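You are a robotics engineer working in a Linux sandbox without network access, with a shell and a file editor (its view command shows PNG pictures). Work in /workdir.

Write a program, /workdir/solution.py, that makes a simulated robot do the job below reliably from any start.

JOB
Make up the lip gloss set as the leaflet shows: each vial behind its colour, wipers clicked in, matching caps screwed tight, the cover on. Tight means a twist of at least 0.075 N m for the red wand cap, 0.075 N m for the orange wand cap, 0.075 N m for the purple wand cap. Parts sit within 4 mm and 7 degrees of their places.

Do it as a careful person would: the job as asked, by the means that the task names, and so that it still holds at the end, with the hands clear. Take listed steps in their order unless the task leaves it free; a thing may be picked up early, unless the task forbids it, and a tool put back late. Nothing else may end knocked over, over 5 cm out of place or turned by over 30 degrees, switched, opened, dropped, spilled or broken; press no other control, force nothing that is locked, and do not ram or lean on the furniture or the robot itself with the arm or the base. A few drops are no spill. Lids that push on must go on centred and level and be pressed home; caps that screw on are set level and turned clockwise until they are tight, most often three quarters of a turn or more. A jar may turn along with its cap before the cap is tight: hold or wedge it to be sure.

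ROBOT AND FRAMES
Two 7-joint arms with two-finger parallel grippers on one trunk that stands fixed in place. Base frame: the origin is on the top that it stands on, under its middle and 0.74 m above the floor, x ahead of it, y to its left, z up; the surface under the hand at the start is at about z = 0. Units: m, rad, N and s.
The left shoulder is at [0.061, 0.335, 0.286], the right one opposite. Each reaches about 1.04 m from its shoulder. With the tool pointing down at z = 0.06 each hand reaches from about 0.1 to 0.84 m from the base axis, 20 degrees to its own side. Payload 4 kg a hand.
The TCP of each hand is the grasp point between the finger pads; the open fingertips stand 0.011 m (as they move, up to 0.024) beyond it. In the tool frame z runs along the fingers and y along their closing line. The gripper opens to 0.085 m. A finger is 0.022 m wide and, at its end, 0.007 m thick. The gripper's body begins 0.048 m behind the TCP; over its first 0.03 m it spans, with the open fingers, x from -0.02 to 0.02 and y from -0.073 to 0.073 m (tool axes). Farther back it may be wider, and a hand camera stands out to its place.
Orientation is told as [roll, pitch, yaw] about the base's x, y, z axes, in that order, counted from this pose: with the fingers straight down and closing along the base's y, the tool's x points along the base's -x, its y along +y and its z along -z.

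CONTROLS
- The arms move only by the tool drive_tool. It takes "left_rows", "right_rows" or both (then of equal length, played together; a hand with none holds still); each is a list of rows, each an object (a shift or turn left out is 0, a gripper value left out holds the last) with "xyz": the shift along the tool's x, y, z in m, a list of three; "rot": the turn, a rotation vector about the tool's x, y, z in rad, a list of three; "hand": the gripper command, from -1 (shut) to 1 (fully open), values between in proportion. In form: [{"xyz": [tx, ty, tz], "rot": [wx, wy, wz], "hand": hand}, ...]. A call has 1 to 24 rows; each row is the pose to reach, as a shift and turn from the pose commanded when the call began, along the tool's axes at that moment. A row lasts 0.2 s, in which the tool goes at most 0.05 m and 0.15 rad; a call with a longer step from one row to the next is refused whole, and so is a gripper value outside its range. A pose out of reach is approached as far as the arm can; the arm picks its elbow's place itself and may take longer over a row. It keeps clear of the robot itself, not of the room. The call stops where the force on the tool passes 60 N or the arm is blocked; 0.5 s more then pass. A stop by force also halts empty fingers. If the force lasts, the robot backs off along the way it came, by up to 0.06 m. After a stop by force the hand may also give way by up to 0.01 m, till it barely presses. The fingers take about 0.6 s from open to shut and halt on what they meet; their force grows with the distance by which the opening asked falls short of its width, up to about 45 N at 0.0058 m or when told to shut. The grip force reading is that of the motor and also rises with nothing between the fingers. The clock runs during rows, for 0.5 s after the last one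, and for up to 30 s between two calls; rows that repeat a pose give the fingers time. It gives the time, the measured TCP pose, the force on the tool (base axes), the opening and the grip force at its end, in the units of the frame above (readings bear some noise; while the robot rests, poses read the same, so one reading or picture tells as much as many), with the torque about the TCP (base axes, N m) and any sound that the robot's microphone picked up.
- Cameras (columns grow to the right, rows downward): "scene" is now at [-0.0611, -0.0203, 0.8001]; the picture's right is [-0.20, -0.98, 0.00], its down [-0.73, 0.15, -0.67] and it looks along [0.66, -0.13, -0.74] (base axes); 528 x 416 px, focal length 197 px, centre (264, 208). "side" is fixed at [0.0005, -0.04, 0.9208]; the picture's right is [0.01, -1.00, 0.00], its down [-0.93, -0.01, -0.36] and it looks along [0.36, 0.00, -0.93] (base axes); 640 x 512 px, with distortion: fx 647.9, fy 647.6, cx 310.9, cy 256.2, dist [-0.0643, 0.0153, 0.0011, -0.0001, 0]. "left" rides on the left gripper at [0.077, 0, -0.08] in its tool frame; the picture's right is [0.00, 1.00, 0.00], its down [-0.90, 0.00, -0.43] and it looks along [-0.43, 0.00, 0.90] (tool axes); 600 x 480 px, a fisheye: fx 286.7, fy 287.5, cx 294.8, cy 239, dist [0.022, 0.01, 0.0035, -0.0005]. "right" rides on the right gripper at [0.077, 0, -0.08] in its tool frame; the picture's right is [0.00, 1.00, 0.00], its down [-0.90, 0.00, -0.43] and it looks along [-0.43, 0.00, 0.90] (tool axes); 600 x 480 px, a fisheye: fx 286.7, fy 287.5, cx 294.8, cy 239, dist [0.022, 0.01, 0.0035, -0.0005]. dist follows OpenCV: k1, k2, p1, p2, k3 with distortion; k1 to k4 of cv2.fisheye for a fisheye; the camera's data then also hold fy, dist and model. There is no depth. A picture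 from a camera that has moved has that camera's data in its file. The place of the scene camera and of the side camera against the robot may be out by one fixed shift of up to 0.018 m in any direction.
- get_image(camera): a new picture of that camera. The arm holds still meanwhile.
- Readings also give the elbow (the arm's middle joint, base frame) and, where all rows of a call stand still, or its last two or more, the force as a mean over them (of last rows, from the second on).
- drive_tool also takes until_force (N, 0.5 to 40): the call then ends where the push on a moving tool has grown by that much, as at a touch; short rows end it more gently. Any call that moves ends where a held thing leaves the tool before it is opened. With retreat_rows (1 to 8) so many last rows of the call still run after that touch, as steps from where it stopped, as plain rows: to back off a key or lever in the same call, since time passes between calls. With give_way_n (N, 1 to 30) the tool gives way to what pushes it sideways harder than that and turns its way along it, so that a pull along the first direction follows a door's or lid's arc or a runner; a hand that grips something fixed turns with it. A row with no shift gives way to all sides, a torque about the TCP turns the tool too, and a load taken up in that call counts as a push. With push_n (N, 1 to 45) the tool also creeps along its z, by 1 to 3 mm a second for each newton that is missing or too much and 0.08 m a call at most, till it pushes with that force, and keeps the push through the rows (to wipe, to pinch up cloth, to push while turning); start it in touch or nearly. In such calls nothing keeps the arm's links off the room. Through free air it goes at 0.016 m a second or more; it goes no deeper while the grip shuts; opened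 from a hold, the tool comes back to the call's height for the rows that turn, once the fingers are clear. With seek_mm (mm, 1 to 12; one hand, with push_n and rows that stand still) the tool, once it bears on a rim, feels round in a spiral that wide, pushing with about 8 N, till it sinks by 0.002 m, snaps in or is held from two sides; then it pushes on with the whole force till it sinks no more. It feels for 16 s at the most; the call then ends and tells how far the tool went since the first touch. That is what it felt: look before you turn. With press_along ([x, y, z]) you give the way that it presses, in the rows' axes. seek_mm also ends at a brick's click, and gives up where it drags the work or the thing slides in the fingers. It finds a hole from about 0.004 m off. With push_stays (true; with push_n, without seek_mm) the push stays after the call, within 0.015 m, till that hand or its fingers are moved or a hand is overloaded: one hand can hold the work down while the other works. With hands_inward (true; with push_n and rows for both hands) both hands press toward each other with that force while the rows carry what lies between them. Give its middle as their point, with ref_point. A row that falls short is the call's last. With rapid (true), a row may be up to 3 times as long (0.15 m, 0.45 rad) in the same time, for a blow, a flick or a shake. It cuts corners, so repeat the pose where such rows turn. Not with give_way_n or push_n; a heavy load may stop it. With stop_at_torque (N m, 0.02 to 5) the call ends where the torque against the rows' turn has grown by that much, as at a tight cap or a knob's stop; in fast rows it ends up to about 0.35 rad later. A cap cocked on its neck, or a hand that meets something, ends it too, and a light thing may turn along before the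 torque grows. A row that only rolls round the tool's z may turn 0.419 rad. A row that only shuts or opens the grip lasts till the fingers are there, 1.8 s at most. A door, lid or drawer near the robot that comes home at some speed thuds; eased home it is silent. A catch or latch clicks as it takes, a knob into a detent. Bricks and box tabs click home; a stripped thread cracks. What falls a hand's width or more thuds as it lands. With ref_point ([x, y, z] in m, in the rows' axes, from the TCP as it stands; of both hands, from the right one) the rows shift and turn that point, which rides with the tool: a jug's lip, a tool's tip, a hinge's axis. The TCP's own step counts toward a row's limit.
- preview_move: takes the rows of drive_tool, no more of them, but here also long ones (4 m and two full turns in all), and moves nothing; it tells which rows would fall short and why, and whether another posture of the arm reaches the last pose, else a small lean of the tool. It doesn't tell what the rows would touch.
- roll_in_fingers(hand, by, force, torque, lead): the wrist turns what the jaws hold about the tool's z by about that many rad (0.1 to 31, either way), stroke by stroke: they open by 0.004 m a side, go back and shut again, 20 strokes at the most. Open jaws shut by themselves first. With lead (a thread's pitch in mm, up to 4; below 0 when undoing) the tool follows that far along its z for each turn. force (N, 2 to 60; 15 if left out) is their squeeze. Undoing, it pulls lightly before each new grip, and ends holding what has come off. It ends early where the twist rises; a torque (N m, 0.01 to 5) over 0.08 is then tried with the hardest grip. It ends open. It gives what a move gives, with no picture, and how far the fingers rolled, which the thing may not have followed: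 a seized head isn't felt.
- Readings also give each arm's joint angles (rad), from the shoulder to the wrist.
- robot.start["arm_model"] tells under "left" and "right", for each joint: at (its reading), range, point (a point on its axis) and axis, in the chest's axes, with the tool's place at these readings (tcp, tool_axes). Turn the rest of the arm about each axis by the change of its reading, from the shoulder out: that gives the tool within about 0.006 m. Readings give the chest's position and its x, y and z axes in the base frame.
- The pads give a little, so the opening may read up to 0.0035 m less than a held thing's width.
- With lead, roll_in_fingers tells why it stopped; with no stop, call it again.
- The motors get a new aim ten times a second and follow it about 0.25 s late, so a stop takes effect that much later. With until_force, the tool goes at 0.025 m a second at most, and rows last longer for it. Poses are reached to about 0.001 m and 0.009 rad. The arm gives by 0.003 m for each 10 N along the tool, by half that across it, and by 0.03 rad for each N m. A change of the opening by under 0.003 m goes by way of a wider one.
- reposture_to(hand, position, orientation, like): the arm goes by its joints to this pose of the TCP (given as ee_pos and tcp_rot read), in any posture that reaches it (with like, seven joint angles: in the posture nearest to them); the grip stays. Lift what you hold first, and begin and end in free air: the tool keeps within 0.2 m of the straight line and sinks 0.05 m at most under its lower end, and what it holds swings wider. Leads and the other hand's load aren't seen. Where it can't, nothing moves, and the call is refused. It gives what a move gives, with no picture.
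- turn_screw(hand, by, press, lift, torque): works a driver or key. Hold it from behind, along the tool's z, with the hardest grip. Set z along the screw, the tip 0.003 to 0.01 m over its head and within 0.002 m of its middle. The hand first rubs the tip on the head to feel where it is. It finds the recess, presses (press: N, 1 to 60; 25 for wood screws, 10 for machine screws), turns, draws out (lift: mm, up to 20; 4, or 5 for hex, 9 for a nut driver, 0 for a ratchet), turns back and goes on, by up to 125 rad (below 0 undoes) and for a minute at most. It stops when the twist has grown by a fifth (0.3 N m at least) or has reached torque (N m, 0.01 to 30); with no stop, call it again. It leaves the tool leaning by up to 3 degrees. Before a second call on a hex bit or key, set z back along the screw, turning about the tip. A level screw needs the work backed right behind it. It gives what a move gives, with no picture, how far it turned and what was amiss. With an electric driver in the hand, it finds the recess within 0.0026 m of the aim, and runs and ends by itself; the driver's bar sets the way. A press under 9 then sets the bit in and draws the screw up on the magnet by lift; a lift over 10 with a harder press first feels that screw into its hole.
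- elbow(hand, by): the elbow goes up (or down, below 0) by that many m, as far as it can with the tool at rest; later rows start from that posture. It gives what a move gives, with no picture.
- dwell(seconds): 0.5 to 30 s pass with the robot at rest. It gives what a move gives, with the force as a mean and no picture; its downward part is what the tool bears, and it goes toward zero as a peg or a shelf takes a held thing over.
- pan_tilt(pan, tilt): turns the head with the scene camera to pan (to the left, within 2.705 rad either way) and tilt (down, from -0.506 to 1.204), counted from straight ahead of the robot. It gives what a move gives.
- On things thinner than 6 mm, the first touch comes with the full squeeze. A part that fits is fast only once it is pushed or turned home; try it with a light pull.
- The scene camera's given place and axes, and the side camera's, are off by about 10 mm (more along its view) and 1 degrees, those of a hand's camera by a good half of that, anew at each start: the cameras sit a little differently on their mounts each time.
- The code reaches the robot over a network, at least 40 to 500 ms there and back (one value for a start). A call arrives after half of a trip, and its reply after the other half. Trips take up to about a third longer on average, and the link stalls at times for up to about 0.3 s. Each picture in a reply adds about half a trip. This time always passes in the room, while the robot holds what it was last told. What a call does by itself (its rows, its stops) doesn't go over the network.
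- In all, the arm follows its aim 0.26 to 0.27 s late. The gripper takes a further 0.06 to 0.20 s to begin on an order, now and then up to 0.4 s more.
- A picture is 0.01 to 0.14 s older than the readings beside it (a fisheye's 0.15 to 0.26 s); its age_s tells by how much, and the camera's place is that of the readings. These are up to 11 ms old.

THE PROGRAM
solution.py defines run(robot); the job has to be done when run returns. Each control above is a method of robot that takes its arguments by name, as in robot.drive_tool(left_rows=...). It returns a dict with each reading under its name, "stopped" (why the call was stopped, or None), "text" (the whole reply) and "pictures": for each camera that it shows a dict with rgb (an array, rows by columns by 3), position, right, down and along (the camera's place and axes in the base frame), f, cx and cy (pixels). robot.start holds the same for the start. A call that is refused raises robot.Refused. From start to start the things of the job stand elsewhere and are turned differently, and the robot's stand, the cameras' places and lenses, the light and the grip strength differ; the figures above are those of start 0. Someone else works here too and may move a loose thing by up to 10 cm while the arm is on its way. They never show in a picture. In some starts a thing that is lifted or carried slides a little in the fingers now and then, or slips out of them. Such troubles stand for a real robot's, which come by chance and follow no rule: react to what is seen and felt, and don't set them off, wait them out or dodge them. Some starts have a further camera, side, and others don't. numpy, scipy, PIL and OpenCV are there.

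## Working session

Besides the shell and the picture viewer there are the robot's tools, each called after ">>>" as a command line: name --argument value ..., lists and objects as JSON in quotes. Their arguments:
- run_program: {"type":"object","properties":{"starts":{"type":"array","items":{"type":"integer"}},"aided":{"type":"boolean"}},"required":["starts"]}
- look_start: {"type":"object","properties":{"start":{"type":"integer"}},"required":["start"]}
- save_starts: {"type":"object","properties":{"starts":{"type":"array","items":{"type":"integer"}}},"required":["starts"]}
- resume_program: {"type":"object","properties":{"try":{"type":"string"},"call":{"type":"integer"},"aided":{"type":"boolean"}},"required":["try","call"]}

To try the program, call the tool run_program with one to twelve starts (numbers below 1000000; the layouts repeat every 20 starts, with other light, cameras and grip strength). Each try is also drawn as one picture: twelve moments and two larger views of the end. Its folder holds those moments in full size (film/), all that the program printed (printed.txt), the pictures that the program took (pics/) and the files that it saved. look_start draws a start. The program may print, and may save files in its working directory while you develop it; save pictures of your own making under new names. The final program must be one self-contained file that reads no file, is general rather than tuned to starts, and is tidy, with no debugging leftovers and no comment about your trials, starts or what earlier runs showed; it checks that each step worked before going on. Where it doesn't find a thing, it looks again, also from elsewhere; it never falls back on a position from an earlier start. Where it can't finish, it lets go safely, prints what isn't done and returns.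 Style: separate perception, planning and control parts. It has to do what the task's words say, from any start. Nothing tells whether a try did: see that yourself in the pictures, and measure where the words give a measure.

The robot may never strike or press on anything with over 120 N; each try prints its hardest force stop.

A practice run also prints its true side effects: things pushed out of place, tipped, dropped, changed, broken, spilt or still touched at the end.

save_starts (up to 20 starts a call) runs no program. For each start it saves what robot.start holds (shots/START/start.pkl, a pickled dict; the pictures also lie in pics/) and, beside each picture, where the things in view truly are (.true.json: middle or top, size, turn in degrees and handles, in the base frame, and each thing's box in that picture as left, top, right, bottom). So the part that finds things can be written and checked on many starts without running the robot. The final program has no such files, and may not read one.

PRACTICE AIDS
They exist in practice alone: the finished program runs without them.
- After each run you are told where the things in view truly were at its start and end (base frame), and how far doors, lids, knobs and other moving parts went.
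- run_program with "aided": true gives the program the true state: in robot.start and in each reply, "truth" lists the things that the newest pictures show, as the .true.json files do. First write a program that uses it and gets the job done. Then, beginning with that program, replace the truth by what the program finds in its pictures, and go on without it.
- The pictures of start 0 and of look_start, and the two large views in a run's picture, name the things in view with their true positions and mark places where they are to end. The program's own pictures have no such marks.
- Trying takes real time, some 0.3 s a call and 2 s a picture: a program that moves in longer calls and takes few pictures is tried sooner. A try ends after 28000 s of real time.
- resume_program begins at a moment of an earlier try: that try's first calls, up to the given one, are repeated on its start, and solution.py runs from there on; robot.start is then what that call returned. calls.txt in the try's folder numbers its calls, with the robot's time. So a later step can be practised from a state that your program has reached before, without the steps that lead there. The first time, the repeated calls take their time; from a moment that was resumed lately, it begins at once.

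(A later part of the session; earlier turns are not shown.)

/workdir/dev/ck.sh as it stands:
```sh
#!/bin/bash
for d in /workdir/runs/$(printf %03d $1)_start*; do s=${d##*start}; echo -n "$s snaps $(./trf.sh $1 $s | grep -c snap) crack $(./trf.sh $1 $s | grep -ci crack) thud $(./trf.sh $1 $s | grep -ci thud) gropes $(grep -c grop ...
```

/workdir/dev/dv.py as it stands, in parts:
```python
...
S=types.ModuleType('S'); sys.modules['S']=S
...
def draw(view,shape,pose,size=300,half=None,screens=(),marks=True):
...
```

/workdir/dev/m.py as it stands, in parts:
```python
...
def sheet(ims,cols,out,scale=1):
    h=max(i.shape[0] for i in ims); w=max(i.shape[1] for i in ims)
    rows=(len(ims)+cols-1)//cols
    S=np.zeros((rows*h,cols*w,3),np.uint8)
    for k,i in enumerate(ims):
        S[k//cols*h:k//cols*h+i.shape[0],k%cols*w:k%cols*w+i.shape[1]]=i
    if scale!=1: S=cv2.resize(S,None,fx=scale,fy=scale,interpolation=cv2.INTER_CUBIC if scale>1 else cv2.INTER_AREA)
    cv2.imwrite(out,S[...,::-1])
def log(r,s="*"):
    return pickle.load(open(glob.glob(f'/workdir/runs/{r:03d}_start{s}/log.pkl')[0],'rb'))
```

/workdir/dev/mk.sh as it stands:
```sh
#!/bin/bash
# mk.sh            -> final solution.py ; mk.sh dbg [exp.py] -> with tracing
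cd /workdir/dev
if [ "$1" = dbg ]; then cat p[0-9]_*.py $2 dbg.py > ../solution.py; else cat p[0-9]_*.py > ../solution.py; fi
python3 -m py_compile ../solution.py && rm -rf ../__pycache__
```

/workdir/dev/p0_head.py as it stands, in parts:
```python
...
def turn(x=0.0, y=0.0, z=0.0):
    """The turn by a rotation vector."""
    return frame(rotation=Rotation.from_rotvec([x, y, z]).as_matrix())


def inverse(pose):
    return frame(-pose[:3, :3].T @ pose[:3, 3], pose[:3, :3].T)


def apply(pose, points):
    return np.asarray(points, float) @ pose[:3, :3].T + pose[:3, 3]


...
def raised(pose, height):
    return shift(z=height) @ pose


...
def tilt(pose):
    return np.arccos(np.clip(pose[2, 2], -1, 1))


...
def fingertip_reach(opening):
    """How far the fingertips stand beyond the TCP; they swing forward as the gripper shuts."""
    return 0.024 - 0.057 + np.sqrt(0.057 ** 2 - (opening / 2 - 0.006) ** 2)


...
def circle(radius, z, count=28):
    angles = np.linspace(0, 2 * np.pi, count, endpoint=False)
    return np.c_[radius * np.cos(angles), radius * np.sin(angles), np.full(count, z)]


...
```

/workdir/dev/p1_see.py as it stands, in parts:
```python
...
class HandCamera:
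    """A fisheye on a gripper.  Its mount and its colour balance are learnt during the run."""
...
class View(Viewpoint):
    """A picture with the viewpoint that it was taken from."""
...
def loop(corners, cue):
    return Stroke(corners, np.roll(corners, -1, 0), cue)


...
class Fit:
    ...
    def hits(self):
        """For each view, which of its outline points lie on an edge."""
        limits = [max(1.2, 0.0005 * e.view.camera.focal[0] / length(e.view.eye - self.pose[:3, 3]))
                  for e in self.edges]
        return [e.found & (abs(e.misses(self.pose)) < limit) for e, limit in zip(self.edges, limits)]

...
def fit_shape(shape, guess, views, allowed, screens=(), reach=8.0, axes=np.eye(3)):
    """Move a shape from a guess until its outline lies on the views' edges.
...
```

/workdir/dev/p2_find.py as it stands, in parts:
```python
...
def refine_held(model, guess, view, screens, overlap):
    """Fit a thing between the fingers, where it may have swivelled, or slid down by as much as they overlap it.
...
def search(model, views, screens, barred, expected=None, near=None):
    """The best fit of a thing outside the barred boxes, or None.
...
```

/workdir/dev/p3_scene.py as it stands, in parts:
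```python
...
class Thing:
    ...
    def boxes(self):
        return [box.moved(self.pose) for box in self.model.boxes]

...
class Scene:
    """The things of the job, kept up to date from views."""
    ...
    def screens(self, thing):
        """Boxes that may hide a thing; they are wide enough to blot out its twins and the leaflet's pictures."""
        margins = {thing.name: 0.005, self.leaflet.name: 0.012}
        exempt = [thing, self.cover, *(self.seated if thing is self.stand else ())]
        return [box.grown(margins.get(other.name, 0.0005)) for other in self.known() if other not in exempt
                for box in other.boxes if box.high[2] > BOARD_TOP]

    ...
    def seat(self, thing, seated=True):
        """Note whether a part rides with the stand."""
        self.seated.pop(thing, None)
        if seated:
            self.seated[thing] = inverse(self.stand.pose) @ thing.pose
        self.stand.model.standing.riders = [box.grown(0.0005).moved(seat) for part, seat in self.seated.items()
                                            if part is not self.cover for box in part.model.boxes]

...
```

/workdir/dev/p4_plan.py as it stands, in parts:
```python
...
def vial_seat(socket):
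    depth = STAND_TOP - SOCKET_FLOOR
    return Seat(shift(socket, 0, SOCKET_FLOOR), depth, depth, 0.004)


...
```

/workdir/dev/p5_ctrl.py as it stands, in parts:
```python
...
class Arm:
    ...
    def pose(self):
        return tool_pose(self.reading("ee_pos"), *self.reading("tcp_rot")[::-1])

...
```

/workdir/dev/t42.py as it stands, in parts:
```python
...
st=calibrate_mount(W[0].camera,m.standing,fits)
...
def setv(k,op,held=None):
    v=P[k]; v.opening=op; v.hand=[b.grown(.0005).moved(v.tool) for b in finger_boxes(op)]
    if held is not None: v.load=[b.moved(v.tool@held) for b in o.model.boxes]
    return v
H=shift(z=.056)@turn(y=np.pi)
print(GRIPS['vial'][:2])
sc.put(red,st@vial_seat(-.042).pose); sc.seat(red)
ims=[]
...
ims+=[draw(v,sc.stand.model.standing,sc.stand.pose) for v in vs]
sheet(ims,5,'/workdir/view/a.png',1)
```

```bash
cd /workdir/runs; for f in 02[3-9]_*/trace.txt 031_*/trace.txt; do grep -B1 -H 'grope' $f | grep -v '^--' | sed 's#/trace.txt##; s/ q \[[^]]*\]//; s/{[^}]*}//; s/(left hand).*//; s/(right hand).*//; s/the [a-z]* tool went since the first touch/went/; s/>insert>lower//; s/_start/_/' | cut -c1-215; done | head -120
```

```text
023_11-#123 t=308 fit_vial>feel  L [278.3  48.9 102.2] [0.0, 0.033, 2.337] F [0.0, -0.2, -0.6] T [0.01, -0.01, -0.02] w 21.9 21.1 | stopped in row 7 
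023_11:#124 t=314 fit_vial>grope  L [278.1  51.6  84.5] [0.016, 0.033, 2.338] F [-0.2, 0.4, 1.2] T [0.0, 0.0, 0.0] w 21.9 20.8 | went: [-0.0003, 0.0029, -0.0173] / stopped in row 2 
023_11-#409 t=1062 fit_cover>feel  L [307.1  18.1 132.5] [-0.003, 0.007, 2.349] F [0.6, -1.0, -0.5] T [-0.15, -0.18, -0.04] w 42.3 21.5 | stopped in row 9 
023_11:#410 t=1082 fit_cover>grope  L [305.   24.4 114.1] [0.005, 0.009, 2.414] F [-0.3, -1.2, 6.6] T [-0.01, 0.03, -0.05] w 42.3 20.6 | went: [-0.0017, 0.0052, -0.0004]
023_2-#165 t=461 fit_vial>feel  L [235.8 113.7  85.8] [0.004, -0.035, 1.44] F [-0.3, -0.4, -0.3] T [0.0, 0.0, 0.02] w 22.1 21.2 | stopped in row 8 
023_2:#166 t=467 fit_vial>grope  L [235.4 116.1  68.1] [-0.005, -0.033, 1.442] F [0.1, -1.0, 0.0] T [0.01, 0.0, -0.03] w 22.1 21.3 | went: [-0.0002, 0.0025, -0.0175] / stopped in row 2 
023_2-#350 t=999 fit_cover>feel  R [240.  148.7 139.2] [0.0, 0.604, -1.703] F [0.0, 0.4, -1.2] T [0.01, -0.02, 0.0] w 42.5 34.0 | stopped in row 8 
023_2:#351 t=1018 fit_cover>grope  R [242.5 141.8 121.3] [-0.009, 0.607, -1.742] F [-4.6, -0.8, 3.9] T [0.29, 0.25, 0.12] w 42.5 35.5 | went: [0.0027, -0.0054, 0.0001]
023_9-#427 t=1373 fit_cover>feel  L [269.8   7.6 180.8] [0.007, 0.616, 0.009] F [0.2, 0.7, -0.9] T [-0.01, -0.02, 0.02] w 42.6 25.8 | stopped in row 15 
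023_9:#428 t=1383 fit_cover>grope  L [271.8   7.8 124.2] [0.003, 0.576, 0.005] F [0.0, -0.1, 1.0] T [-0.03, -0.12, 0.01] w 42.6 26.0 | went: [0.0007, 0.0007, -0.0463] / stopped in row 2 
024_42-#162 t=463 fit_vial>feel  L [232.9 118.7  84.8] [0.0, 0.005, 1.443] F [0.0, -0.3, -1.0] T [0.03, 0.0, 0.01] w 22.1 22.7 | stopped in row 7 
024_42:#163 t=473 fit_vial>grope  L [234.5 116.3  69.2] [0.009, 0.002, 1.443] F [0.6, -1.6, -0.9] T [-0.1, -0.03, 0.04] w 22.1 22.7 | went: [0.0018, -0.0022, 0.0001] / stopped in row 2 
024_48-#69 t=213 fit_vial>feel  L [251.8  44.8  84. ] [0.004, 0.002, 2.573] F [-0.4, 0.9, -0.2] T [0.02, 0.0, 0.0] w 22.1 21.6 | stopped in row 7 
024_48:#70 t=223 fit_vial>grope  L [249.5  47.3  68. ] [0.011, 0.017, 2.573] F [-0.2, 3.7, 1.7] T [0.15, 0.03, 0.05] w 22.1 21.4 | went: [-0.0024, 0.0023, 0.0002] / stopped in row 2 
025_52-#70 t=204 fit_vial>feel  L [320.3 110.8  85.9] [0.0, -0.353, 1.953] F [0.7, -0.1, 0.1] T [0.0, 0.01, 0.0] w 21.9 22.9 | stopped in row 6 
025_52:#71 t=212 fit_vial>grope  L [319.2 112.1  68.4] [-0.015, -0.356, 1.948] F [0.3, -0.2, 1.7] T [0.01, -0.01, -0.01] w 21.9 22.3 | went: [-0.0015, 0.0012, -0.0173] / stopped in row 2 
025_53-#142 t=394 fit_vial>feel  R [304.8  29.3  89. ] [0.007, -0.984, 2.328] F [0.5, 0.0, 0.5] T [0.02, -0.01, 0.01] w 22.0 19.7 | stopped in row 7 
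025_53:#143 t=399 fit_vial>grope  R [305.4  28.   72.2] [-0.007, -0.979, 2.343] F [-0.1, 0.1, 1.0] T [0.01, -0.02, 0.02] w 22.0 20.1 | went: [0.0003, -0.0014, -0.0166] / stopped in row 2 
025_53-#419 t=1058 fit_cap>feel  R [317.8  15.2 114.2] [-0.004, -0.351, -1.042] F [0.3, 0.7, 0.8] T [-0.06, 0.02, -0.02] w 22.1 19.2 | stopped in row 10 
025_53:#420 t=1076 fit_cap>grope  R [313.6  17.7 107.4] [0.005, -0.363, -1.059] F [3.0, -4.0, 6.2] T [-0.12, -0.19, 0.0] w 22.1 19.2 | went: [-0.0039, 0.002, -0.0012]
025_56-#357 t=901 fit_cap>feel  R [325.7  29.4 116.4] [0.002, -0.351, 3.142] F [-0.2, -0.3, -0.3] T [0.0, 0.0, 0.0] w 22.5 20.2 | stopped in row 7 
025_56:#358 t=918 fit_cap>grope  R [329.8  24.9 109.3] [-0.023, -0.344, 3.091] F [-0.1, 6.1, 6.4] T [0.45, -0.02, -0.08] w 22.5 19.7 | went: [0.0041, -0.0043, -0.0015]
025_57-#124 t=368 fit_vial>feel  L [275.6 187.5  87.2] [-0.003, -0.346, 1.763] F [-0.2, 0.1, -0.3] T [0.03, -0.01, -0.03] w 22.0 26.1 | stopped in row 6 
025_57:#125 t=375 fit_vial>grope  L [274.8 189.3  69.7] [0.0, -0.354, 1.763] F [0.0, 0.3, 1.1] T [-0.03, 0.01, 0.0] w 22.0 26.4 | went: [-0.0008, 0.0015, -0.0174] / stopped in row 2 
026_59-#305 t=759 fit_cap>feel  R [268.8  61.3 117.7] [0.0, -0.002, -2.618] F [-0.7, -0.5, 0.2] T [0.0, 0.02, -0.01] w 21.7 22.2 | stopped in row 8 
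026_59:#306 t=777 fit_cap>grope  R [264.   59.2 109.9] [0.01, 0.004, -2.63] F [5.3, -2.9, 9.0] T [-0.32, -0.18, -0.02] w 21.7 22.0 | went: [-0.005, -0.0017, -0.0013]
026_74-#74 t=232 fit_vial>feel  L [282.2 122.4  86.7] [0.0, -0.606, 0.592] F [-0.3, 0.3, -1.1] T [0.02, 0.01, -0.03] w 22.0 27.8 | stopped in row 6 
026_74:#75 t=242 fit_vial>grope  L [280.8 124.8  70.6] [-0.014, -0.614, 0.59] F [0.4, 2.5, 1.3] T [0.11, 0.0, 0.06] w 22.0 28.4 | went: [-0.0013, 0.0025, 0.0] / stopped in row 2 
029_60-#257 t=583 fit_cap>feel  R [465.8   0.9 114.7] [0.0, 0.007, 2.62] F [-0.6, 0.0, -0.4] T [-0.01, 0.0, -0.01] w 22.1 22.2 | stopped in row 7 
029_60:#258 t=600 fit_cap>grope  R [458.6   0.2 108.4] [-0.004, 0.014, 2.597] F [3.7, -3.6, 7.9] T [-0.21, -0.14, 0.02] w 22.1 22.3 | went: [-0.0064, -0.0011, -0.0008]
029_62-#354 t=831 fit_cap>feel  R [241.5 157.3 168.2] [0.002, -0.002, -1.566] F [0.1, -0.1, 0.0] T [0.02, -0.01, -0.02] w 22.1 22.6 | stopped in row 4 
029_62:#355 t=853 fit_cap>grope  R [237.5 154.3 111.2] [0.023, 0.002, -1.574] F [7.3, -1.5, 7.6] T [-0.19, -0.54, 0.0] w 22.3 22.8 | went: [-0.0035, -0.0041, -0.0007]
029_63-#113 t=331 fit_vial>feel  L [272.2 240.   85.2] [-0.002, -0.342, -2.838] F [0.1, 0.0, -1.2] T [0.06, -0.01, 0.02] w 21.7 20.9 | stopped in row 7 
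029_63:#114 t=341 fit_vial>grope  L [277.7 239.4  69.2] [-0.002, -0.342, -2.855] F [0.7, -1.1, 0.6] T [0.0, 0.02, -0.01] w 21.7 21.2 | went: [0.0052, -0.0003, 0.0001] / stopped in row 2 
029_63-#156 t=439 fit_vial>feel  L [283.1 196.5  88.9] [0.0, 0.0, -1.278] F [0.4, 0.5, -0.5] T [-0.04, -0.05, -0.03] w 22.0 22.9 | stopped in row 6 
029_63:#157 t=444 fit_vial>grope  L [284.7 197.6  71.7] [0.003, 0.0, -1.286] F [0.0, -0.5, 0.8] T [0.0, 0.01, 0.01] w 22.0 23.1 | went: [0.0013, 0.0013, -0.0174] / stopped in row 2 
029_65-#96 t=254 fit_vial>feel  L [295.8 173.2  84.3] [0.004, 0.002, 2.62] F [0.2, -1.9, -0.8] T [-0.05, -0.04, 0.01] w 21.5 22.6 | stopped in row 8 
029_65:#97 t=274 fit_vial>grope  L [288.3 175.8  68.2] [-0.004, 0.002, 2.583] F [0.6, 1.6, 8.1] T [0.05, 0.03, 0.0] w 21.5 22.2 | went: [-0.0073, 0.0024, -0.0001]
029_66-#68 t=215 fit_vial>feel  L [153.3 -75.3  84.4] [-0.005, -0.008, 2.183] F [-0.4, 1.1, 0.3] T [0.0, -0.04, 0.01] w 21.8 23.5 | stopped in row 9 
029_66:#69 t=233 fit_vial>grope  L [154.3 -67.1  68. ] [0.004, -0.004, 2.192] F [-4.8, 0.0, 5.9] T [-0.05, 0.1, -0.1] w 21.8 23.7 | went: [0.0006, 0.0077, 0.0]
029_66-#421 t=1168 fit_cover>feel  R [186.8 -42.  121.3] [0.001, 0.002, -2.569] F [-0.1, 0.0, 0.6] T [-0.04, 0.07, -0.02] w 42.3 26.6 | stopped in row 8 
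029_66:#422 t=1173 fit_cover>grope  R [187.7 -43.1 103.2] [0.002, 0.0, -2.573] F [-0.3, -0.1, -0.5] T [0.01, -0.03, 0.03] w 42.3 26.4 | went: [0.001, -0.0014, -0.0179] / stopped in row 2 
029_67-#70 t=227 fit_vial>feel  L [214.6 108.9  85.1] [-0.005, -0.003, 1.576] F [-0.4, -0.6, -0.1] T [0.02, 0.02, 0.0] w 21.5 24.8 | stopped in row 7 
029_67:#71 t=246 fit_vial>grope  L [212.1 118.4  68.3] [0.0, -0.005, 1.534] F [-7.0, -3.1, 6.8] T [-0.12, 0.22, -0.06] w 21.5 25.2 | went: [-0.0024, 0.0099, 0.0]
029_67-#126 t=382 fit_vial>feel  L [295.9 114.3  84.7] [-0.002, -0.003, 3.107] F [-0.3, 0.7, -0.4] T [0.04, 0.04, -0.01] w 22.0 15.8 | stopped in row 8 
029_67:#127 t=385 fit_vial>grope  L [295.8 114.7  68.6] [0.002, -0.002, 3.107] F [-0.7, 0.0, 0.6] T [0.02, 0.0, -0.02] w 22.0 15.7 | went: [-0.0001, 0.0002, -0.016] / stopped in row 2 
029_68-#95 t=291 fit_vial>feel  L [216.6  67.4  84.6] [0.002, 0.002, 2.569] F [-0.4, 0.9, -0.3] T [0.06, -0.05, -0.04] w 22.0 26.0 | stopped in row 7 
029_68:#96 t=310 fit_vial>grope  L [214.3  72.6  68.5] [-0.002, -0.002, 2.601] F [-1.7, 1.6, 6.0] T [0.01, 0.06, -0.02] w 22.0 26.1 | went: [-0.0025, 0.0055, -0.0001]
031_71-#366 t=991 fit_cap>feel  R [276.  57. 116.] [-0.002, -0.349, -1.046] F [0.4, 0.1, 0.7] T [-0.01, -0.01, -0.02] w 22.0 20.8 | stopped in row 8 
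031_71:#367 t=994 fit_cap>grope  R [276.   57.2 109.7] [-0.003, -0.349, -1.048] F [-0.4, 0.4, 0.7] T [0.01, -0.03, -0.02] w 22.0 21.3 | went: [-0.0003, 0.0002, -0.0056] / stopped in row 2 
031_75-#70 t=197 fit_vial>feel  L [262.5  60.4  87. ] [0.0, 0.002, 2.627] F [0.5, 0.2, 0.2] T [-0.02, 0.02, -0.01] w 21.7 23.2 | stopped in row 6 
031_75:#71 t=203 fit_vial>grope  L [260.   59.7  69.6] [-0.009, 0.007, 2.627] F [0.1, 0.6, 0.2] T [0.02, -0.02, 0.02] w 21.7 23.4 | went: [-0.0026, -0.0004, -0.0174] / stopped in row 2 
```

>>> resume_program --try "030_start75" --call 412 --aided true

```text
start 75: the program ran to its end; ended at 1117 s after 2 calls; force stops 0; side effects: none; picture: runs/035_start75/film.png
truly, at the start (base frame, m): gloss stand middle [0.298, 0.039, 0.015], turned -29.0 degrees; red gloss vial middle [0.345, 0.293, 0.044], turned -93.0 degrees; orange gloss vial middle [0.342, 0.238, 0.044], turned -93.0 degrees; purple gloss vial middle [0.328, 0.343, 0.044], turned -15.0 degrees; clear cover middle [0.37, -0.255, 0.058], turned -104.0 degrees; white wiper middle [0.275, 0.352, 0.017], turned -93.0 degrees; red wand cap middle [0.265, -0.286, 0.055], turned -104.0 degrees; white wiper middle [0.272, 0.297, 0.017], turned -93.0 degrees; orange wand cap middle [0.291, -0.179, 0.055], turned -104.0 degrees; white wiper middle [0.284, 0.238, 0.017], turned 161.0 degrees; purple wand cap middle [0.278, -0.232, 0.055], turned -104.0 degrees; gloss set leaflet middle [0.549, 0.044, 0.133], turned -91.0 degrees; wand board middle [0.322, -0.243, 0.032], turned -104.0 degrees; vial board middle [0.31, 0.295, 0.009], turned -93.0 degrees
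truly, at the end (base frame, m): gloss stand middle [0.298, 0.039, 0.015], turned -29.0 degrees; red gloss vial middle [0.261, 0.06, 0.048], turned -31.0 degrees; orange gloss vial middle [0.25, -0.01, 0.011], turned 43.0 degrees; purple gloss vial middle [0.335, 0.019, 0.048], turned -29.0 degrees; clear cover middle [0.37, -0.255, 0.058], turned -104.0 degrees; white wiper middle [0.335, 0.019, 0.078], turned 173.0 degrees; red wand cap middle [0.261, 0.06, 0.063], turned -106.0 degrees; orange wand cap middle [0.265, -0.026, 0.011], turned 43.0 degrees; purple wand cap middle [0.278, -0.232, 0.055], turned -104.0 degrees; vial board middle [0.309, 0.295, 0.009], turned -93.0 degrees; gloss set leaflet middle [0.55, 0.044, 0.133], turned -91.0 degrees; wand board middle [0.322, -0.243, 0.032], turned -104.0 degrees
clock: 1116.5
right_ee_pos: [0.2938, 0.0321, 0.1488]
right_tcp_rot: [-0.005, 0.002, 3.138]
right_force: [-0.8, 0.9, 0.4]
right_ft_torque: [0.02, 0.03, 0.0]
right_gripper_width: 0.0333
right_gripper_force: 0.0
gloss stand [0.298, 0.039, 0.015] -29.0 0
orange gloss vial [0.251, -0.01, 0.013] 42.0 90
orange wand cap [0.266, -0.027, 0.012] 42.0 90
```

```bash
cd /workdir/dev && sed -n 1,237p p4_plan.py
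```

```text
# ======================================================================================
# Planning: reach and clearance
# ======================================================================================

UPPER_ARM, FOREARM, HAND_LENGTH = 0.421, 0.3143, 0.3095
WRIST_SPAN = (0.262, 0.715)
JOINT_LIMITS = np.array([2.9, 2.1, 2.9, 2.5, 2.9, 1.95, 2.9])
SWIVELS = (0.0, 0.35, -0.35, 0.7, -0.7)
DETOUR_SPREADS = (1.0, 0.6, 1.0, 0.6, 0.3, 0.6, 2.0)
LINK_RADII = np.array([0.055, 0.055, 0.075, 0.06, 0.055, 0.055, 0.055, 0.055])
HEADROOM = 0.012
SLIDE_ROOM = 0.01
TABLE = Box(np.eye(4), (-1, -1, -1), (1, 1, 0))


def hand_boxes(opening):
    """The whole hand with its wrist and its camera, in the tool frame."""
    camera = Box(np.eye(4), (0.04, -0.025, -0.13), (0.11, 0.025, -0.062))
    return [*finger_boxes(opening), block(0.045, 0.045, -0.36, -0.078), camera]


def with_slide_room(boxes):
    return [Box(box.pose, box.low - SLIDE_ROOM * UP, box.high) for box in boxes]


class Solid:
    """Boxes stacked into arrays, for quick tests of distance."""

    def __init__(self, boxes):
        self.axes = np.array([box.pose[:3, :3].T for box in boxes])
        self.middles = np.array([apply(box.pose, np.add(box.low, box.high) / 2) for box in boxes])
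        self.halves = np.array([np.subtract(box.high, box.low) / 2 for box in boxes])

    def distance(self, points):
        beyond = abs(np.einsum("bij,pbj->pbi", self.axes, points[:, None] - self.middles)) - self.halves
        return length(np.maximum(beyond, 0)).min(1)

    def lowest(self, pose):
        return (apply(pose, self.middles)[:, 2] - (abs(self.axes @ pose[2, :3]) * self.halves).sum(1)).min()

    def gap(self, pose, other):
        """The gap, by separating axes, between this solid at a pose and another; below zero if they overlap."""
        mine, theirs = np.broadcast_arrays((self.axes @ pose[:3, :3].T)[:, None], other.axes)
        crossed = np.cross(mine[:, :, :, None], theirs[:, :, None]).reshape(*mine.shape[:2], 9, 3)
        axes = np.concatenate([mine, theirs, unit(crossed + 1e-6 * mine[:, :, :1])], 2)
        apart = abs(axes @ (other.middles - apply(pose, self.middles)[:, None])[..., None])
        apart -= abs(axes @ mine.swapaxes(2, 3)) @ self.halves[:, None, :, None]
        apart -= abs(axes @ theirs.swapaxes(2, 3)) @ other.halves[..., None]
        return apart.max((2, 3)).min()

    def stands_free(self, pose, other, margin):
        """Whether this solid, resting at a pose, has so much room on all sides."""
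        return all(self.gap(shift(*offset) @ pose, other) > 0 for offset in circle(margin, 0.005, 6))


def roll_bend_roll(pose, sense):
    """A turn as three angles about z, y and z, with the middle one of the given sign."""
    return (np.arctan2(sense * pose[1, 2], sense * pose[0, 2]), sense * tilt(pose),
            np.arctan2(sense * pose[2, 1], -sense * pose[2, 0]))


class Reach:
    """An arm's kinematics."""

    def __init__(self, model, chest):
        self.shoulder = np.add(chest, [*model["point"][0][:2], model["point"][1][2]])
        sign = -np.sign(model["axis"][0][2])
        self.signs = np.array([-sign, 1, sign, 1, sign, 1, sign])
        self.park = tool_pose((0.31, 0.42 * sign, 0.17), -2.0 * sign)

    def bearing(self, point):
        return np.arctan2(point[1] - self.shoulder[1], point[0] - self.shoulder[0])

    def wrist(self, tool):
        return tool[:3, 3] - HAND_LENGTH * tool[:3, 2] - self.shoulder

    def posture(self, tool, swivel=0.0):
        """The joint angles for a tool pose, with the elbow swivelled from its highest place."""
        wrist = self.wrist(tool)
        bend = np.clip((wrist @ wrist - UPPER_ARM ** 2 - FOREARM ** 2) / (2 * UPPER_ARM * FOREARM), -1, 1)
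        elbow = np.arccos(bend)
        lift = np.arctan2(length(wrist[:2]), wrist[2]) - np.arctan2(FOREARM * np.sin(elbow), UPPER_ARM + FOREARM * bend)
        upper = turn(*swivel * unit(wrist)) @ turn(z=np.arctan2(wrist[1], wrist[0])) @ turn(y=lift)
        hand = inverse(upper @ turn(y=elbow)) @ tool @ turn(z=np.pi)
        return self.signs * (*roll_bend_roll(upper, np.copysign(1, -upper[2, 0])), elbow,
                             *roll_bend_roll(hand, np.copysign(1, hand[0, 2])))

    def chain(self, joints):
        """The tool pose, and points along the links that go with LINK_RADII."""
        q = self.signs * joints
        elbow = shift(*self.shoulder) @ turn(z=q[0]) @ turn(y=q[1]) @ shift(z=UPPER_ARM)
        wrist = elbow @ turn(z=q[2]) @ turn(y=q[3]) @ shift(z=FOREARM)
        tool = wrist @ turn(z=q[4]) @ turn(y=q[5]) @ turn(z=q[6] + np.pi) @ shift(z=HAND_LENGTH)
        return tool, np.r_[np.linspace(self.shoulder, elbow[:3, 3], 6)[3:5], np.linspace(elbow[:3, 3], wrist[:3, 3], 6)]

    def strain(self, tool, joints):
        """How awkward a posture is; infinite where it is out of reach."""
        wrist, twist = self.wrist(tool), abs(joints[6])
        span = length(wrist)
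        if not WRIST_SPAN[0] < span < WRIST_SPAN[1] or (abs(joints) > JOINT_LIMITS).any():
            return np.inf
        cramped = ramp(span, 0.278, WRIST_SPAN[0]) + 3 * ramp(wrist[0], 0.02, -0.15)
        return 0.1 * twist + ramp(twist, 2.1, 2.9) + cramped + ramp(span, 0.55, 0.72)


class Space:
    """The free room around one arm with a given hand and load.  It travels above the skyline of the parts."""

    def __init__(self, reach, body, obstacles, skyline):
        self.reach, self.body, self.obstacles, self.skyline = reach, Solid(body), Solid(obstacles), skyline

    def aloft(self, tool):
        """The pose, raised as far as needed to pass over all the parts."""
        return raised(tool, max(0.0, self.skyline + HEADROOM - self.body.lowest(tool)))

    def link_gap(self, points):
        return (self.obstacles.distance(points) - LINK_RADII).min()

    def posture(self, tool):
        """Joint angles for a pose that keep the links clear, with their strain; or None and infinity."""
        for swivel in SWIVELS:
            joints = self.reach.posture(tool, swivel)
            strain = self.reach.strain(tool, joints)
            if strain == np.inf:
                break
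            if self.link_gap(self.reach.chain(joints)[1]) > 0:
                return joints, strain + abs(swivel)
        return None, np.inf

    def cost(self, tool):
        """How hard it is to bring the tool straight down to a pose; infinite where it can't be done."""
        strain = max(self.posture(tool)[1], self.posture(self.aloft(tool))[1])
        gap = self.body.gap(tool, self.obstacles) if strain < np.inf else 0.0
        return strain + 2 * ramp(gap, 0.005, 0) + 0.5 * ramp(gap, 0.015, 0) if gap > 0.0005 else np.inf

    def admits(self, tools, margin):
        """Whether the tool may pass through all of these poses."""
        return all(self.body.gap(tool, self.obstacles) > margin and self.posture(tool)[1] < np.inf for tool in tools)

    def gap(self, joints):
        tool, points = self.reach.chain(joints)
        return min(self.link_gap(points), self.body.gap(tool, self.obstacles), self.body.lowest(tool) - self.skyline)

    def detours(self, start, end):
        """Lists of postures by way of which a move may succeed, the plainest first."""
        yield []
        halfway = self.aloft(self.reach.chain((start + end) / 2)[0])
        for tool in (*(shift(x, 0, 0.01) @ halfway for x in (0, -0.06, 0.06, -0.12, 0.12)),
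                     self.aloft(self.reach.park)):
            joints = self.posture(tool)[0]
            if joints is not None:
                yield from ([np.r_[joints[:6], other[6]]] for other in (joints, start, end))
        chance = np.random.default_rng(0)
        for spread, count in itertools.product(np.linspace(0.03, 0.5, 300), (1, 2)):
            stops = np.linspace(start, end, count + 2)[1:-1] + spread * chance.normal(0, DETOUR_SPREADS, (count, 7))
            if (abs(stops) < JOINT_LIMITS).all():
                yield list(stops)

    def route(self, start, goal, tries=None):
        """Postures that lead by straight lines in the joints to a pose, or None if so many tries find none."""
        end = self.posture(goal)[0]
        if end is None:
            return None
        least_gap = min(0, self.gap(start), self.gap(end)) - 0.004
        for stops in itertools.islice(self.detours(start, end), tries):
            way = np.concatenate([np.linspace(*leg, 14) for leg in zip([start, *stops], [*stops, end])])
            if all(self.gap(joints) > least_gap for joints in (*stops, *way)):
                return [*stops, end]
        return None


# ======================================================================================
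# Planning: grips, seats and viewpoints
# ======================================================================================

@dataclass
class Grip:
    """A way to hold a thing, with so much force.  The middle of the fingertips lies at a height on the
    thing's axis, or shy of it.  The hand leans from that axis, is turned about it (yaw) and is twisted
    about its own axis by so many degrees; it may also be set aside, across the width of its fingers.
    A wall is held off the axis by an offset, and the fingers have to be slid over it."""
    width: float
    force: float
    height: float
    lean: float = 0.0
    shy: float = 0.0
    yaw: float = 0.0
    twist: float = 0.0
    aside: float = 0.0
    play: float = 0.015
    offset: float = 0.0

    @property
    def opening(self):
        return self.width + self.play

    @property
    def insecurity(self):
        return 20 * np.hypot(self.shy, self.aside) + 0.02 * (self.twist % 90)

    def tools(self):
        """The tool's poses in the thing's frame, with the camera on either side."""
        lean, yaw, twist = np.radians((self.lean, self.yaw, self.twist))
        tips = turn(z=yaw) @ tool_pose((self.shy, self.offset, self.height), 0, lean) @ turn(z=twist)
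        return [tips @ shift(self.aside, 0, -fingertip_reach(self.width)) @ spin for spin in spins(2 if lean else 1)]


GRIPS = {
    "vial": [Grip(0.022, 22, *hold) for hold in ((0.032,), (0.034, 20, -0.003), (0.037, 35, -0.004), (0.046, 45),
                                                 (0.046, 56, -0.002))],
    "wiper": [Grip(0.014, 12, *hold) for hold in ((0.007,), (0.007, 20), (0.0075, 35, 0.0015), (0.009, 35, 0.0015),
                                                  (0.0075, 35, 0.0036), (0.008, 45, 0.0024), (0.009, 56, 0.0005))],
    "cap": [Grip(0.022, 20, *hold) for hold in ((0.008,), (0.009, 20, -0.003), (0.011, 35, -0.003), (0.014, 45),
                                                (0.016, 56, -0.002))],
    "cover": [Grip(0.042, 25, *hold, play=0.018) for hold in ((0.068,), (0.079, 20), (0.086, 35))],
    "stand": [Grip(0.036, 38, height, lean, shy)
              for height, lean in ((0.015, 0), (0.019, 25), (0.022, 45)) for shy in (0, 0.03)]
    + [Grip(0.061, 38, *hold, yaw=90, play=0.011) for hold in ((0.028, 35, -0.006), (0.0288, 45, -0.0078))],
}

# Grips that serve only to lift a fallen part out of a tight place.
PINCHES = {
    "vial": [Grip(0.022, 22, *hold, play=0.01) for hold in lattice((0.012, 0.03, 0.05), (65, 90, 115), (-0.004, 0.001))]
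    + [Grip(VIAL_HEIGHT, 22, VIAL_HEIGHT / 2, 90, -0.004, twist=90, aside=aside, play=0.013)
       for aside in (-0.005, 0, 0.005)],
    "cap": [Grip(0.022, 20, *hold, play=0.01) for hold in lattice((0.006, 0.022), (60, 85, 110), (-0.005, -0.001))],
    "wiper": [Grip(0.0155, 12, 0.009, lean, shy, twist=twist, aside=aside, play=0.01)
              for lean, shy in ((54, 0), (79, -0.002), (104, 0))
              for twist, aside in lattice((0, 45, 90, 135), (-0.006, 0, 0.006))],
    "cover": [Grip(0.042, 25, *hold, play=0.018)
              for hold in ((0.073, 45, 0.04), (0.049, 90, 0.035), (0.025, 135, 0.04), (0.03, 180, 0))]
    + [Grip(COVER_WALL, 40, *hold, yaw=90, offset=end * (COVER_HALF[0] - COVER_WALL / 2)) for end in (1, -1)
       for hold in ((-0.0014, 110, -0.0122), (0.0034, 122, -0.0102), (0.0087, 135, -0.0082), (0.0155, 148, -0.0067))],
}


@dataclass
```

```bash
cd /workdir/dev && cp bak30/../bak30/p0_head.py /tmp/x && ./mk.sh && grep -l refine_held t*.py; cat m.py; ls -d ../runs/*/ | wc -l; ls ../runs/*/log.pkl | sed 's#../runs/##;s#/log.pkl##;s/_start/_/' | tr '\n' ' '; nproc; free -g | head -2
```

```text
t11.py
t14.py
t20.py
t42.py
import json,glob,pickle,numpy as np,cv2
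def truth(s):
    T={}
    out=[]
    for f in sorted(glob.glob(f'/workdir/shots/{s}/pics/*.true.json')):
        for t in json.load(open(f))['things']:
            k=(t['name'],tuple(t.get('centre',t.get('top',[]))))
            if k not in T: T[k]=t
    return list(T.values())
def start(s): return pickle.load(open(f'/workdir/shots/{s}/start.pkl','rb'))
def sheet(ims,cols,out,scale=1):
    h=max(i.shape[0] for i in ims); w=max(i.shape[1] for i in ims)
    rows=(len(ims)+cols-1)//cols
    S=np.zeros((rows*h,cols*w,3),np.uint8)
    for k,i in enumerate(ims):
        S[k//cols*h:k//cols*h+i.shape[0],k%cols*w:k%cols*w+i.shape[1]]=i
    if scale!=1: S=cv2.resize(S,None,fx=scale,fy=scale,interpolation=cv2.INTER_CUBIC if scale>1 else cv2.INTER_AREA)
    cv2.imwrite(out,S[...,::-1])
def log(r,s="*"):
    return pickle.load(open(glob.glob(f'/workdir/runs/{r:03d}_start{s}/log.pkl')[0],'rb'))
137
002_0 003_13 003_5 004_5 005_5 006_5 007_5 008_5 009_5 010_14 010_3 010_4 011_0 011_13 011_7 011_9 012_13 012_14 012_6 013_0 013_13 013_5 015_1 015_12 015_17 015_2 015_3 015_4 016_12 016_14 016_17 016_2 016_3 016_4 017_10 017_5 017_6 017_7 017_8 017_9 018_20 018_21 018_28 018_31 018_35 018_36 019_22 019_23 019_24 019_32 019_34 019_37 019_38 019_39 020_25 020_26 020_27 020_29 020_30 020_33 020_44 020_54 021_0 021_1 021_10 021_13 021_5 021_6 021_7 021_9 022_0 022_1 022_12 022_13 022_5 022_6 022_7 022_9 023_0 023_11 023_12 023_13 023_16 023_2 023_8 023_9 024_40 024_41 024_42 024_43 024_45 024_46 024_47 024_48 025_49 025_50 025_51 025_52 025_53 025_55 025_56 025_57 026_1082 026_2303 026_51744 026_58 026_59 026_64 026_74 026_777714 029_60 029_61 029_62 029_63 029_65 029_66 029_67 029_68 031_71 031_75 2
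               total        used        free      shared  buff/cache   available
Mem:               3           0           3           0           0           3
```

```bash
cd /workdir/dev && cat t20.py; cat > t43.py <<'EOF'
# held fits against the slide that the hand felt (height at release)
from dv import *
import re
out=[]
for d in sorted(glob.glob('/workdir/runs/02[3-9]_*')+glob.glob('/workdir/runs/031_*')):
    if not os.path.exists(d+'/log.pkl'): continue
    L=pickle.load(open(d+'/log.pkl','rb')); T=open(d+'/trace.txt').read().split('\n')
    for i,p in enumerate(L):
        if not p['who'].endswith('hover>look'): continue
        k=next(n for n,l in enumerate(T) if l.startswith('#%d '%p['call']))
        z=None
        for l in T[k+1:]:
            if 'PIC' in l: break
            if 'release' in l:
                m=re.search(r'[LR] \[\s*([-\d.]+)\s+([-\d.]+)\s+([-\d.]+)\s*\]',l); z=float(m[3])/1e3; break
        out.append(dict(p,tag=d.split('/')[-1]+':%d'%i,z=z))
pickle.dump(out,open('/tmp/held.pkl','wb')); print(len(out))
EOF
python3 t43.py
```

```text
# cover fits at rest and held, against the truth
from t18 import *
def run(pat):
  for d in sorted(glob.glob('/workdir/runs/%s_start*/'%pat)):
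    if not os.path.exists(d+'log.pkl'): continue
    L=pickle.load(open(d+'log.pkl','rb')); s=int(d.split('start')[1][:-1])
    ks=[k for k,p in enumerate(L) if p['who'].startswith('fit_cover')]
    if len(ks)<4 or not L[ks[2]]['who'].endswith('take>look'): continue
    V=mkviews(L,ks[:4]); sc=mkscene(L[ks[0]]); c=sc.cover
    t=[t for t in (L[ks[2]]['truth'] or truth(s%20)) if 'cover' in t['name']][0]
    sc.locate(c,V[:2]); f=refine(c.model,c.pose,V[:2],sc.screens(c),2); ok=sc.confirm(c,V[2])
    e=lambda P,t:np.round((apply(P,(0,0,.049))-t['centre'])@P[:3,:3]*1e3,1)
    out='%s sup %.2f %s err %s tilt %.1f/%s'%(d[-12:],f.support,ok,e(c.pose,t),np.degrees(tilt(c.pose)),t['tilt'])
    v=V[3].unloaded()
    if v.info['held']:
        g=v.tool@v.info['held'][1]; f=refine_held(c.model,g,v); out+=' | held %.2f %s'%(f.support,ps(inverse(g)@f.pose))
        for G in (raised(f.pose,.005),f.pose@shift(z=.08)@turn(y=.08)@shift(z=-.08)):
            f2=refine_held(c.model,G,v); out+=' re %.1f'%(1e3*length(f2.pose[:3,3]-f.pose[:3,3]))
    print(out,flush=True)
if __name__=='__main__': run(sys.argv[1])
380
```

```bash
cd /workdir/dev && sed -n 1,30p t18.py; cat > t44.py <<'EOF'
from dv import *
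H=pickle.load(open('/tmp/held.pkl','rb'))
def case(p):
    c=HandCamera.__new__(HandCamera); c.size=(480,600); c.__dict__.update(p['cam'])
    v=View(c,cv2.imdecode(p['png'],-1),p['tool'],p['opening'])
    sc=Scene(); things=[sc.leaflet,sc.stand,*sc.parts,sc.vial_board,sc.wand_board]; used=[]
    for n,P in p['scene']:
        t=next(t for t in things if t.name==n and t not in used); used.append(t); t.pose=P
    th=next(t for t in things if t.name==p['held'][0] and t not in used)
    g=v.tool@p['held'][1]
    over=th.model.boxes[0].high[2]-apply(inverse(p['held'][1]),(0,0,fingertip_reach(p['opening'])))[2]
    return v,th,g,sc.screens(th),over
REST={'vial':.013,'cap':.013+.0656,'cover':.012,'wiper':None}
if __name__=='__main__':
  R=[]
  for p in H:
    v,th,g,scr,over=case(p)
    f=S.refine_held(th.model,g,v,scr,over)
    lev=REST[th.model.kind]
    true=None if p['z'] is None or lev is None else v.tool[2,3]-p['z']+lev
    R.append((p['tag'],th.name,f.support,(f.pose[2,3]-g[2,3])*1e3,np.nan if true is None else (true-g[2,3])*1e3))
    r=R[-1]
    if abs(r[3])>2.5 or abs(r[4])>2.5 or r[2]<.66: print('%s %s sup %.2f fit %.1f felt %.1f'%r,'tilt %.1f'%np.degrees(tilt(inverse(g)@f.pose)),'  <<<' if abs(r[3]-r[4])>2.5 else '',flush=True)
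  for k in ('vial','wiper','cap','cover'): print(k,np.percentile([r[2] for r in R if k in r[1]],(0,5,25,50)))
EOF
time python3 t44.py
```

```text
# replay close fits of fallen things: t18.py run
from dv import *
import re
OFF={'vial':(0,0,.035),'cap':(0,0,-.0097),'wiper':(0,0,.0075),'cover':(0,0,.049),'stand':(0,0,.015)}
def mkviews(L,idx):
    out=[]
    for k in idx:
        p=L[k]; c=HandCamera.__new__(HandCamera); c.size=(480,600); c.__dict__.update(p['cam'])
        v=View(c,cv2.imdecode(p['png'],-1),p['tool'],p['opening']); v.load=[Box(*b) for b in p['load']]; v.info=p; out.append(v)
    return out
def mkscene(p):
    sc=Scene(); allt=[sc.leaflet,sc.stand,*sc.parts,sc.vial_board,sc.wand_board]; sc.leaflet.pose=None
    for n,P in p['scene']:
        t=next(t for t in allt if t.name==n and t.pose is None); t.pose=P
    return sc
if __name__=='__main__':
  for d in sorted(glob.glob('/workdir/runs/%s_start*/'%sys.argv[1])):
    L=pickle.load(open(d+'log.pkl','rb')); seen=set()
    for line in open(d+'trace.txt'):
        m=re.match(r'  LOC (.*?) \[([\d, ]+)\] True sup (\S+) \S+ \[(.*?)\] \[(.*?)\] ERR (\[.*?\]) yaw \S+ tilt (\d+)',line)
        if not m or int(m[7])<30: continue
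        idx=eval(m[2]+','); P=frame(np.array(m[4].split(),float)/1e3,Rotation.from_euler('xyz',np.array(m[5].split(),float),degrees=True).as_matrix())
        key=(m[1],*np.round(P[:2,3]*50))
        if len(idx)!=3 or key in seen: continue
        seen.add(key); V=mkviews(L,idx); sc=mkscene(L[idx[-1]])
        c=[t for t in sc.parts if t.name==m[1] and t.pose is not None]
        if not c: continue
        th=min(c,key=lambda t:length(t.pose[:3,3]-P[:3,3]))
        if length(th.pose[:3,3]-P[:3,3])>.03: continue
        ok=sc.locate(th,V); ce=apply(th.pose,OFF[th.model.kind])
023_start11:37 purple vial sup 0.97 fit -18.6 felt -16.2 tilt 1.4 
023_start11:87 cover sup 0.80 fit -11.9 felt -12.1 tilt 0.2 
023_start12:31 orange vial sup 0.94 fit -16.2 felt -16.1 tilt 0.0 
023_start13:37 purple vial sup 0.62 fit -0.5 felt 0.5 tilt 0.0 
023_start16:37 purple vial sup 0.62 fit -0.7 felt -0.9 tilt 0.0 
023_start2:89 cover sup 0.93 fit -4.1 felt -4.9 tilt 0.3 
023_start9:112 cover sup 0.40 fit 2.3 felt -8.3 tilt 0.0   <<<
024_start40:48 wiper sup 0.65 fit -0.1 felt nan tilt 0.0 
024_start40:78 orange cap sup 0.63 fit 0.0 felt -0.4 tilt 0.0 
024_start40:96 cover sup 0.90 fit -13.5 felt -12.9 tilt 0.1 
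024_start42:58 wiper sup 0.64 fit -0.1 felt nan tilt 0.0 
024_start42:65 wiper sup 0.58 fit -0.1 felt nan tilt 0.0 
024_start42:72 wiper sup 0.60 fit 0.9 felt nan tilt 0.0 
024_start42:88 orange cap sup 0.60 fit 0.5 felt -0.3 tilt 0.0 
024_start42:97 purple cap sup 0.66 fit 1.3 felt 0.4 tilt 0.0 
024_start43:88 orange cap sup 0.56 fit 0.4 felt -0.4 tilt 0.0 
024_start45:70 red cap sup 0.57 fit -0.0 felt -0.4 tilt 0.0 
024_start46:73 orange cap sup 0.66 fit -0.0 felt -0.9 tilt 0.0 
024_start47:64 red cap sup 0.46 fit 0.2 felt -0.6 tilt 0.0 
024_start47:73 orange cap sup 0.54 fit 0.3 felt -0.9 tilt 0.0 
024_start47:82 purple cap sup 0.64 fit 1.0 felt 1.4 tilt 1.1 
025_start49:31 orange vial sup 0.63 fit -2.9 felt -1.9 tilt 0.0 
025_start49:64 red cap sup 0.62 fit -0.4 felt -0.0 tilt 0.0 
025_start49:91 cover sup 0.79 fit -3.3 felt -3.2 tilt 0.0 
025_start53:92 purple cap sup 0.91 fit 0.2 felt 3.2 tilt 0.1   <<<
025_start55:73 orange cap sup 0.65 fit 0.1 felt -0.6 tilt 0.0 
025_start56:37 purple vial sup 0.66 fit -0.1 felt 0.6 tilt 0.1 
025_start57:43 wiper sup 0.65 fit -0.7 felt nan tilt 0.0 
025_start57:73 orange cap sup 0.45 fit 0.3 felt -0.6 tilt 0.0 
025_start57:82 purple cap sup 0.63 fit 0.8 felt -0.2 tilt 0.1 
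026_start1082:58 wiper sup 0.65 fit 0.3 felt nan tilt 0.0 
026_start1082:72 wiper sup 0.63 fit 0.0 felt nan tilt 0.0 
026_start51744:40 red vial sup 0.42 fit 1.1 felt 0.4 tilt 0.0 
026_start51744:46 orange vial sup 0.38 fit -0.3 felt 0.2 tilt 0.0 
026_start51744:52 purple vial sup 0.45 fit 0.5 felt -0.2 tilt 0.0 
026_start51744:58 wiper sup 0.47 fit -0.1 felt nan tilt 0.0 
026_start51744:65 wiper sup 0.51 fit 0.4 felt nan tilt 0.0 
026_start51744:72 wiper sup 0.60 fit 0.4 felt nan tilt 0.0 
026_start58:27 red vial sup 1.00 fit -3.2 felt -2.5 tilt 0.0 
026_start58:75 orange cap sup 0.57 fit 0.3 felt -0.1 tilt 0.0 
026_start59:27 red vial sup 0.70 fit -22.1 felt -18.7 tilt 0.0   <<<
026_start59:33 orange vial sup 0.62 fit -1.9 felt -0.6 tilt 0.0 
026_start59:93 cover sup 0.92 fit -6.2 felt -5.4 tilt 0.2 
026_start64:88 orange cap sup 0.52 fit 0.0 felt -0.2 tilt 0.1 
026_start64:97 purple cap sup 0.47 fit 0.1 felt 0.2 tilt 0.0 
026_start74:66 red cap sup 0.59 fit 0.0 felt -0.0 tilt 0.0 
026_start74:84 purple cap sup 0.55 fit 0.8 felt 0.7 tilt 0.0 
026_start777714:45 wiper sup 0.57 fit -0.3 felt nan tilt 0.0 
026_start777714:52 wiper sup 0.60 fit -1.3 felt nan tilt 0.0 
026_start777714:66 red cap sup 0.64 fit 0.5 felt -0.5 tilt 0.0 
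026_start777714:75 orange cap sup 0.58 fit 0.0 felt 0.2 tilt 0.0 
026_start777714:88 purple cap sup 0.50 fit 0.1 felt 0.2 tilt 0.0 
029_start60:64 red cap sup 0.79 fit 1.7 felt 2.5 tilt 0.0 
029_start60:73 orange cap sup 0.53 fit -0.1 felt -0.3 tilt 0.0 
029_start60:82 purple cap sup 0.77 fit 2.7 felt 2.3 tilt 0.0 
029_start61:64 red cap sup 0.65 fit -0.3 felt -0.3 tilt 0.0 
029_start61:73 orange cap sup 0.55 fit -0.2 felt -0.3 tilt 0.0 
029_start62:65 wiper sup 0.66 fit 0.1 felt nan tilt 0.0 
029_start62:72 wiper sup 0.66 fit -0.0 felt nan tilt 0.0 
029_start63:51 orange vial sup 0.88 fit -2.6 felt -2.2 tilt 0.0 
029_start63:104 purple cap sup 0.82 fit 2.9 felt 2.7 tilt 0.0 
029_start65:73 orange cap sup 0.61 fit 0.1 felt -0.7 tilt 0.0 
029_start65:82 purple cap sup 0.60 fit -0.0 felt -0.4 tilt 0.0 
029_start66:64 red cap sup 0.60 fit 0.3 felt -0.5 tilt 0.0 
029_start66:82 purple cap sup 0.56 fit 0.6 felt 0.1 tilt 0.0 
029_start67:73 orange cap sup 0.60 fit 0.1 felt 0.6 tilt 0.0 
029_start67:82 purple cap sup 0.41 fit 0.1 felt -0.2 tilt 0.0 
031_start71:25 red vial sup 0.62 fit -0.3 felt -0.2 tilt 0.0 
031_start71:82 purple cap sup 0.66 fit -0.1 felt -0.2 tilt 0.0 
031_start75:25 red vial sup 0.97 fit -2.9 felt -1.2 tilt 0.0 
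031_start75:91 cover sup 0.80 fit 0.1 felt -3.1 tilt 0.1   <<<
vial [0.38 0.62 0.81 0.91]
wiper [0.47 0.6  0.71 0.83]
cap [0.41 0.52 0.64 0.74]
cover [0.4  0.71 0.74 0.8 ]
real	3m0.768s
user	3m0.779s
sys	0m0.156s
```

```bash
cd /workdir/dev && cat > t45.py <<'EOF'
exec(open('t42.py').read().split("print(GRIPS")[0])
sc.put(red,st@vial_seat(-.042).pose); sc.seat(red)
model=o.model; ims=[]
shape = replace(model.bare, bodies=[(body, "tint" if cue in COLOURS else cue) for body, cue in model.bare.bodies])
shape2=replace(shape,marks=(loop(circle(NECK_BORE, VIAL_HEIGHT, 20)[::-1], "light"),))
for k in (115,122,131):
    v=setv(k,.022); g=v.tool@H; axes = turn(z=np.arctan2(-v.tool[0, 1], v.tool[1, 1]))[:3, :3]
    for sh in (shape,shape2):
        fs=[fit_shape(sh,raised(g,-s),[v],np.array((0.0001, 0.0001, 0.005, 0.002, 0.002, 0.002)),sc.screens(o),8,axes) for s in np.arange(-.004,.028,.004)]
        print(k,['%.1f:%.2f/%d'%((f.pose[2,3]-g[2,3])*1e3,f.support,len(f.hits[0])) for f in fs])
    ims.append(draw(v,sh,fs[4].pose,450))
sheet(ims,3,'/workdir/view/a.png',1)
EOF
python3 t45.py
```

```text
115 ['0.4:0.48/50', '0.4:0.48/50', '-4.6:0.56/54', '-6.0:0.55/53', '-12.8:0.64/53', '-12.8:0.64/53', '-23.9:0.52/54', '-24.2:0.47/55']
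115 ['2.1:0.34/70', '1.0:0.31/70', '-5.2:0.38/74', '-10.7:0.45/74', '-12.9:0.47/73', '-13.0:0.51/73', '-23.5:0.39/75', '-25.9:0.37/75']
122 ['3.8:0.47/49', '1.2:0.62/50', '-4.1:0.43/54', '-12.6:0.63/54', '-12.6:0.62/53', '-12.6:0.62/53', '-26.4:0.71/56', '-26.7:0.73/55']
122 ['1.7:0.43/70', '1.7:0.44/70', '-4.1:0.35/74', '-9.9:0.54/74', '-12.7:0.47/73', '-12.7:0.47/73', '-24.5:0.45/75', '-26.4:0.61/75']
131 ['4.2:0.51/49', '-0.3:0.54/50', '-3.4:0.52/54', '-12.7:0.66/53', '-12.7:0.66/53', '-12.7:0.66/53', '-25.0:0.51/55', '-26.4:0.65/55']
131 ['4.7:0.42/69', '-1.2:0.39/71', '-1.5:0.39/72', '-12.8:0.51/73', '-12.8:0.51/73', '-12.8:0.52/73', '-24.5:0.44/75', '-25.8:0.57/75']
```

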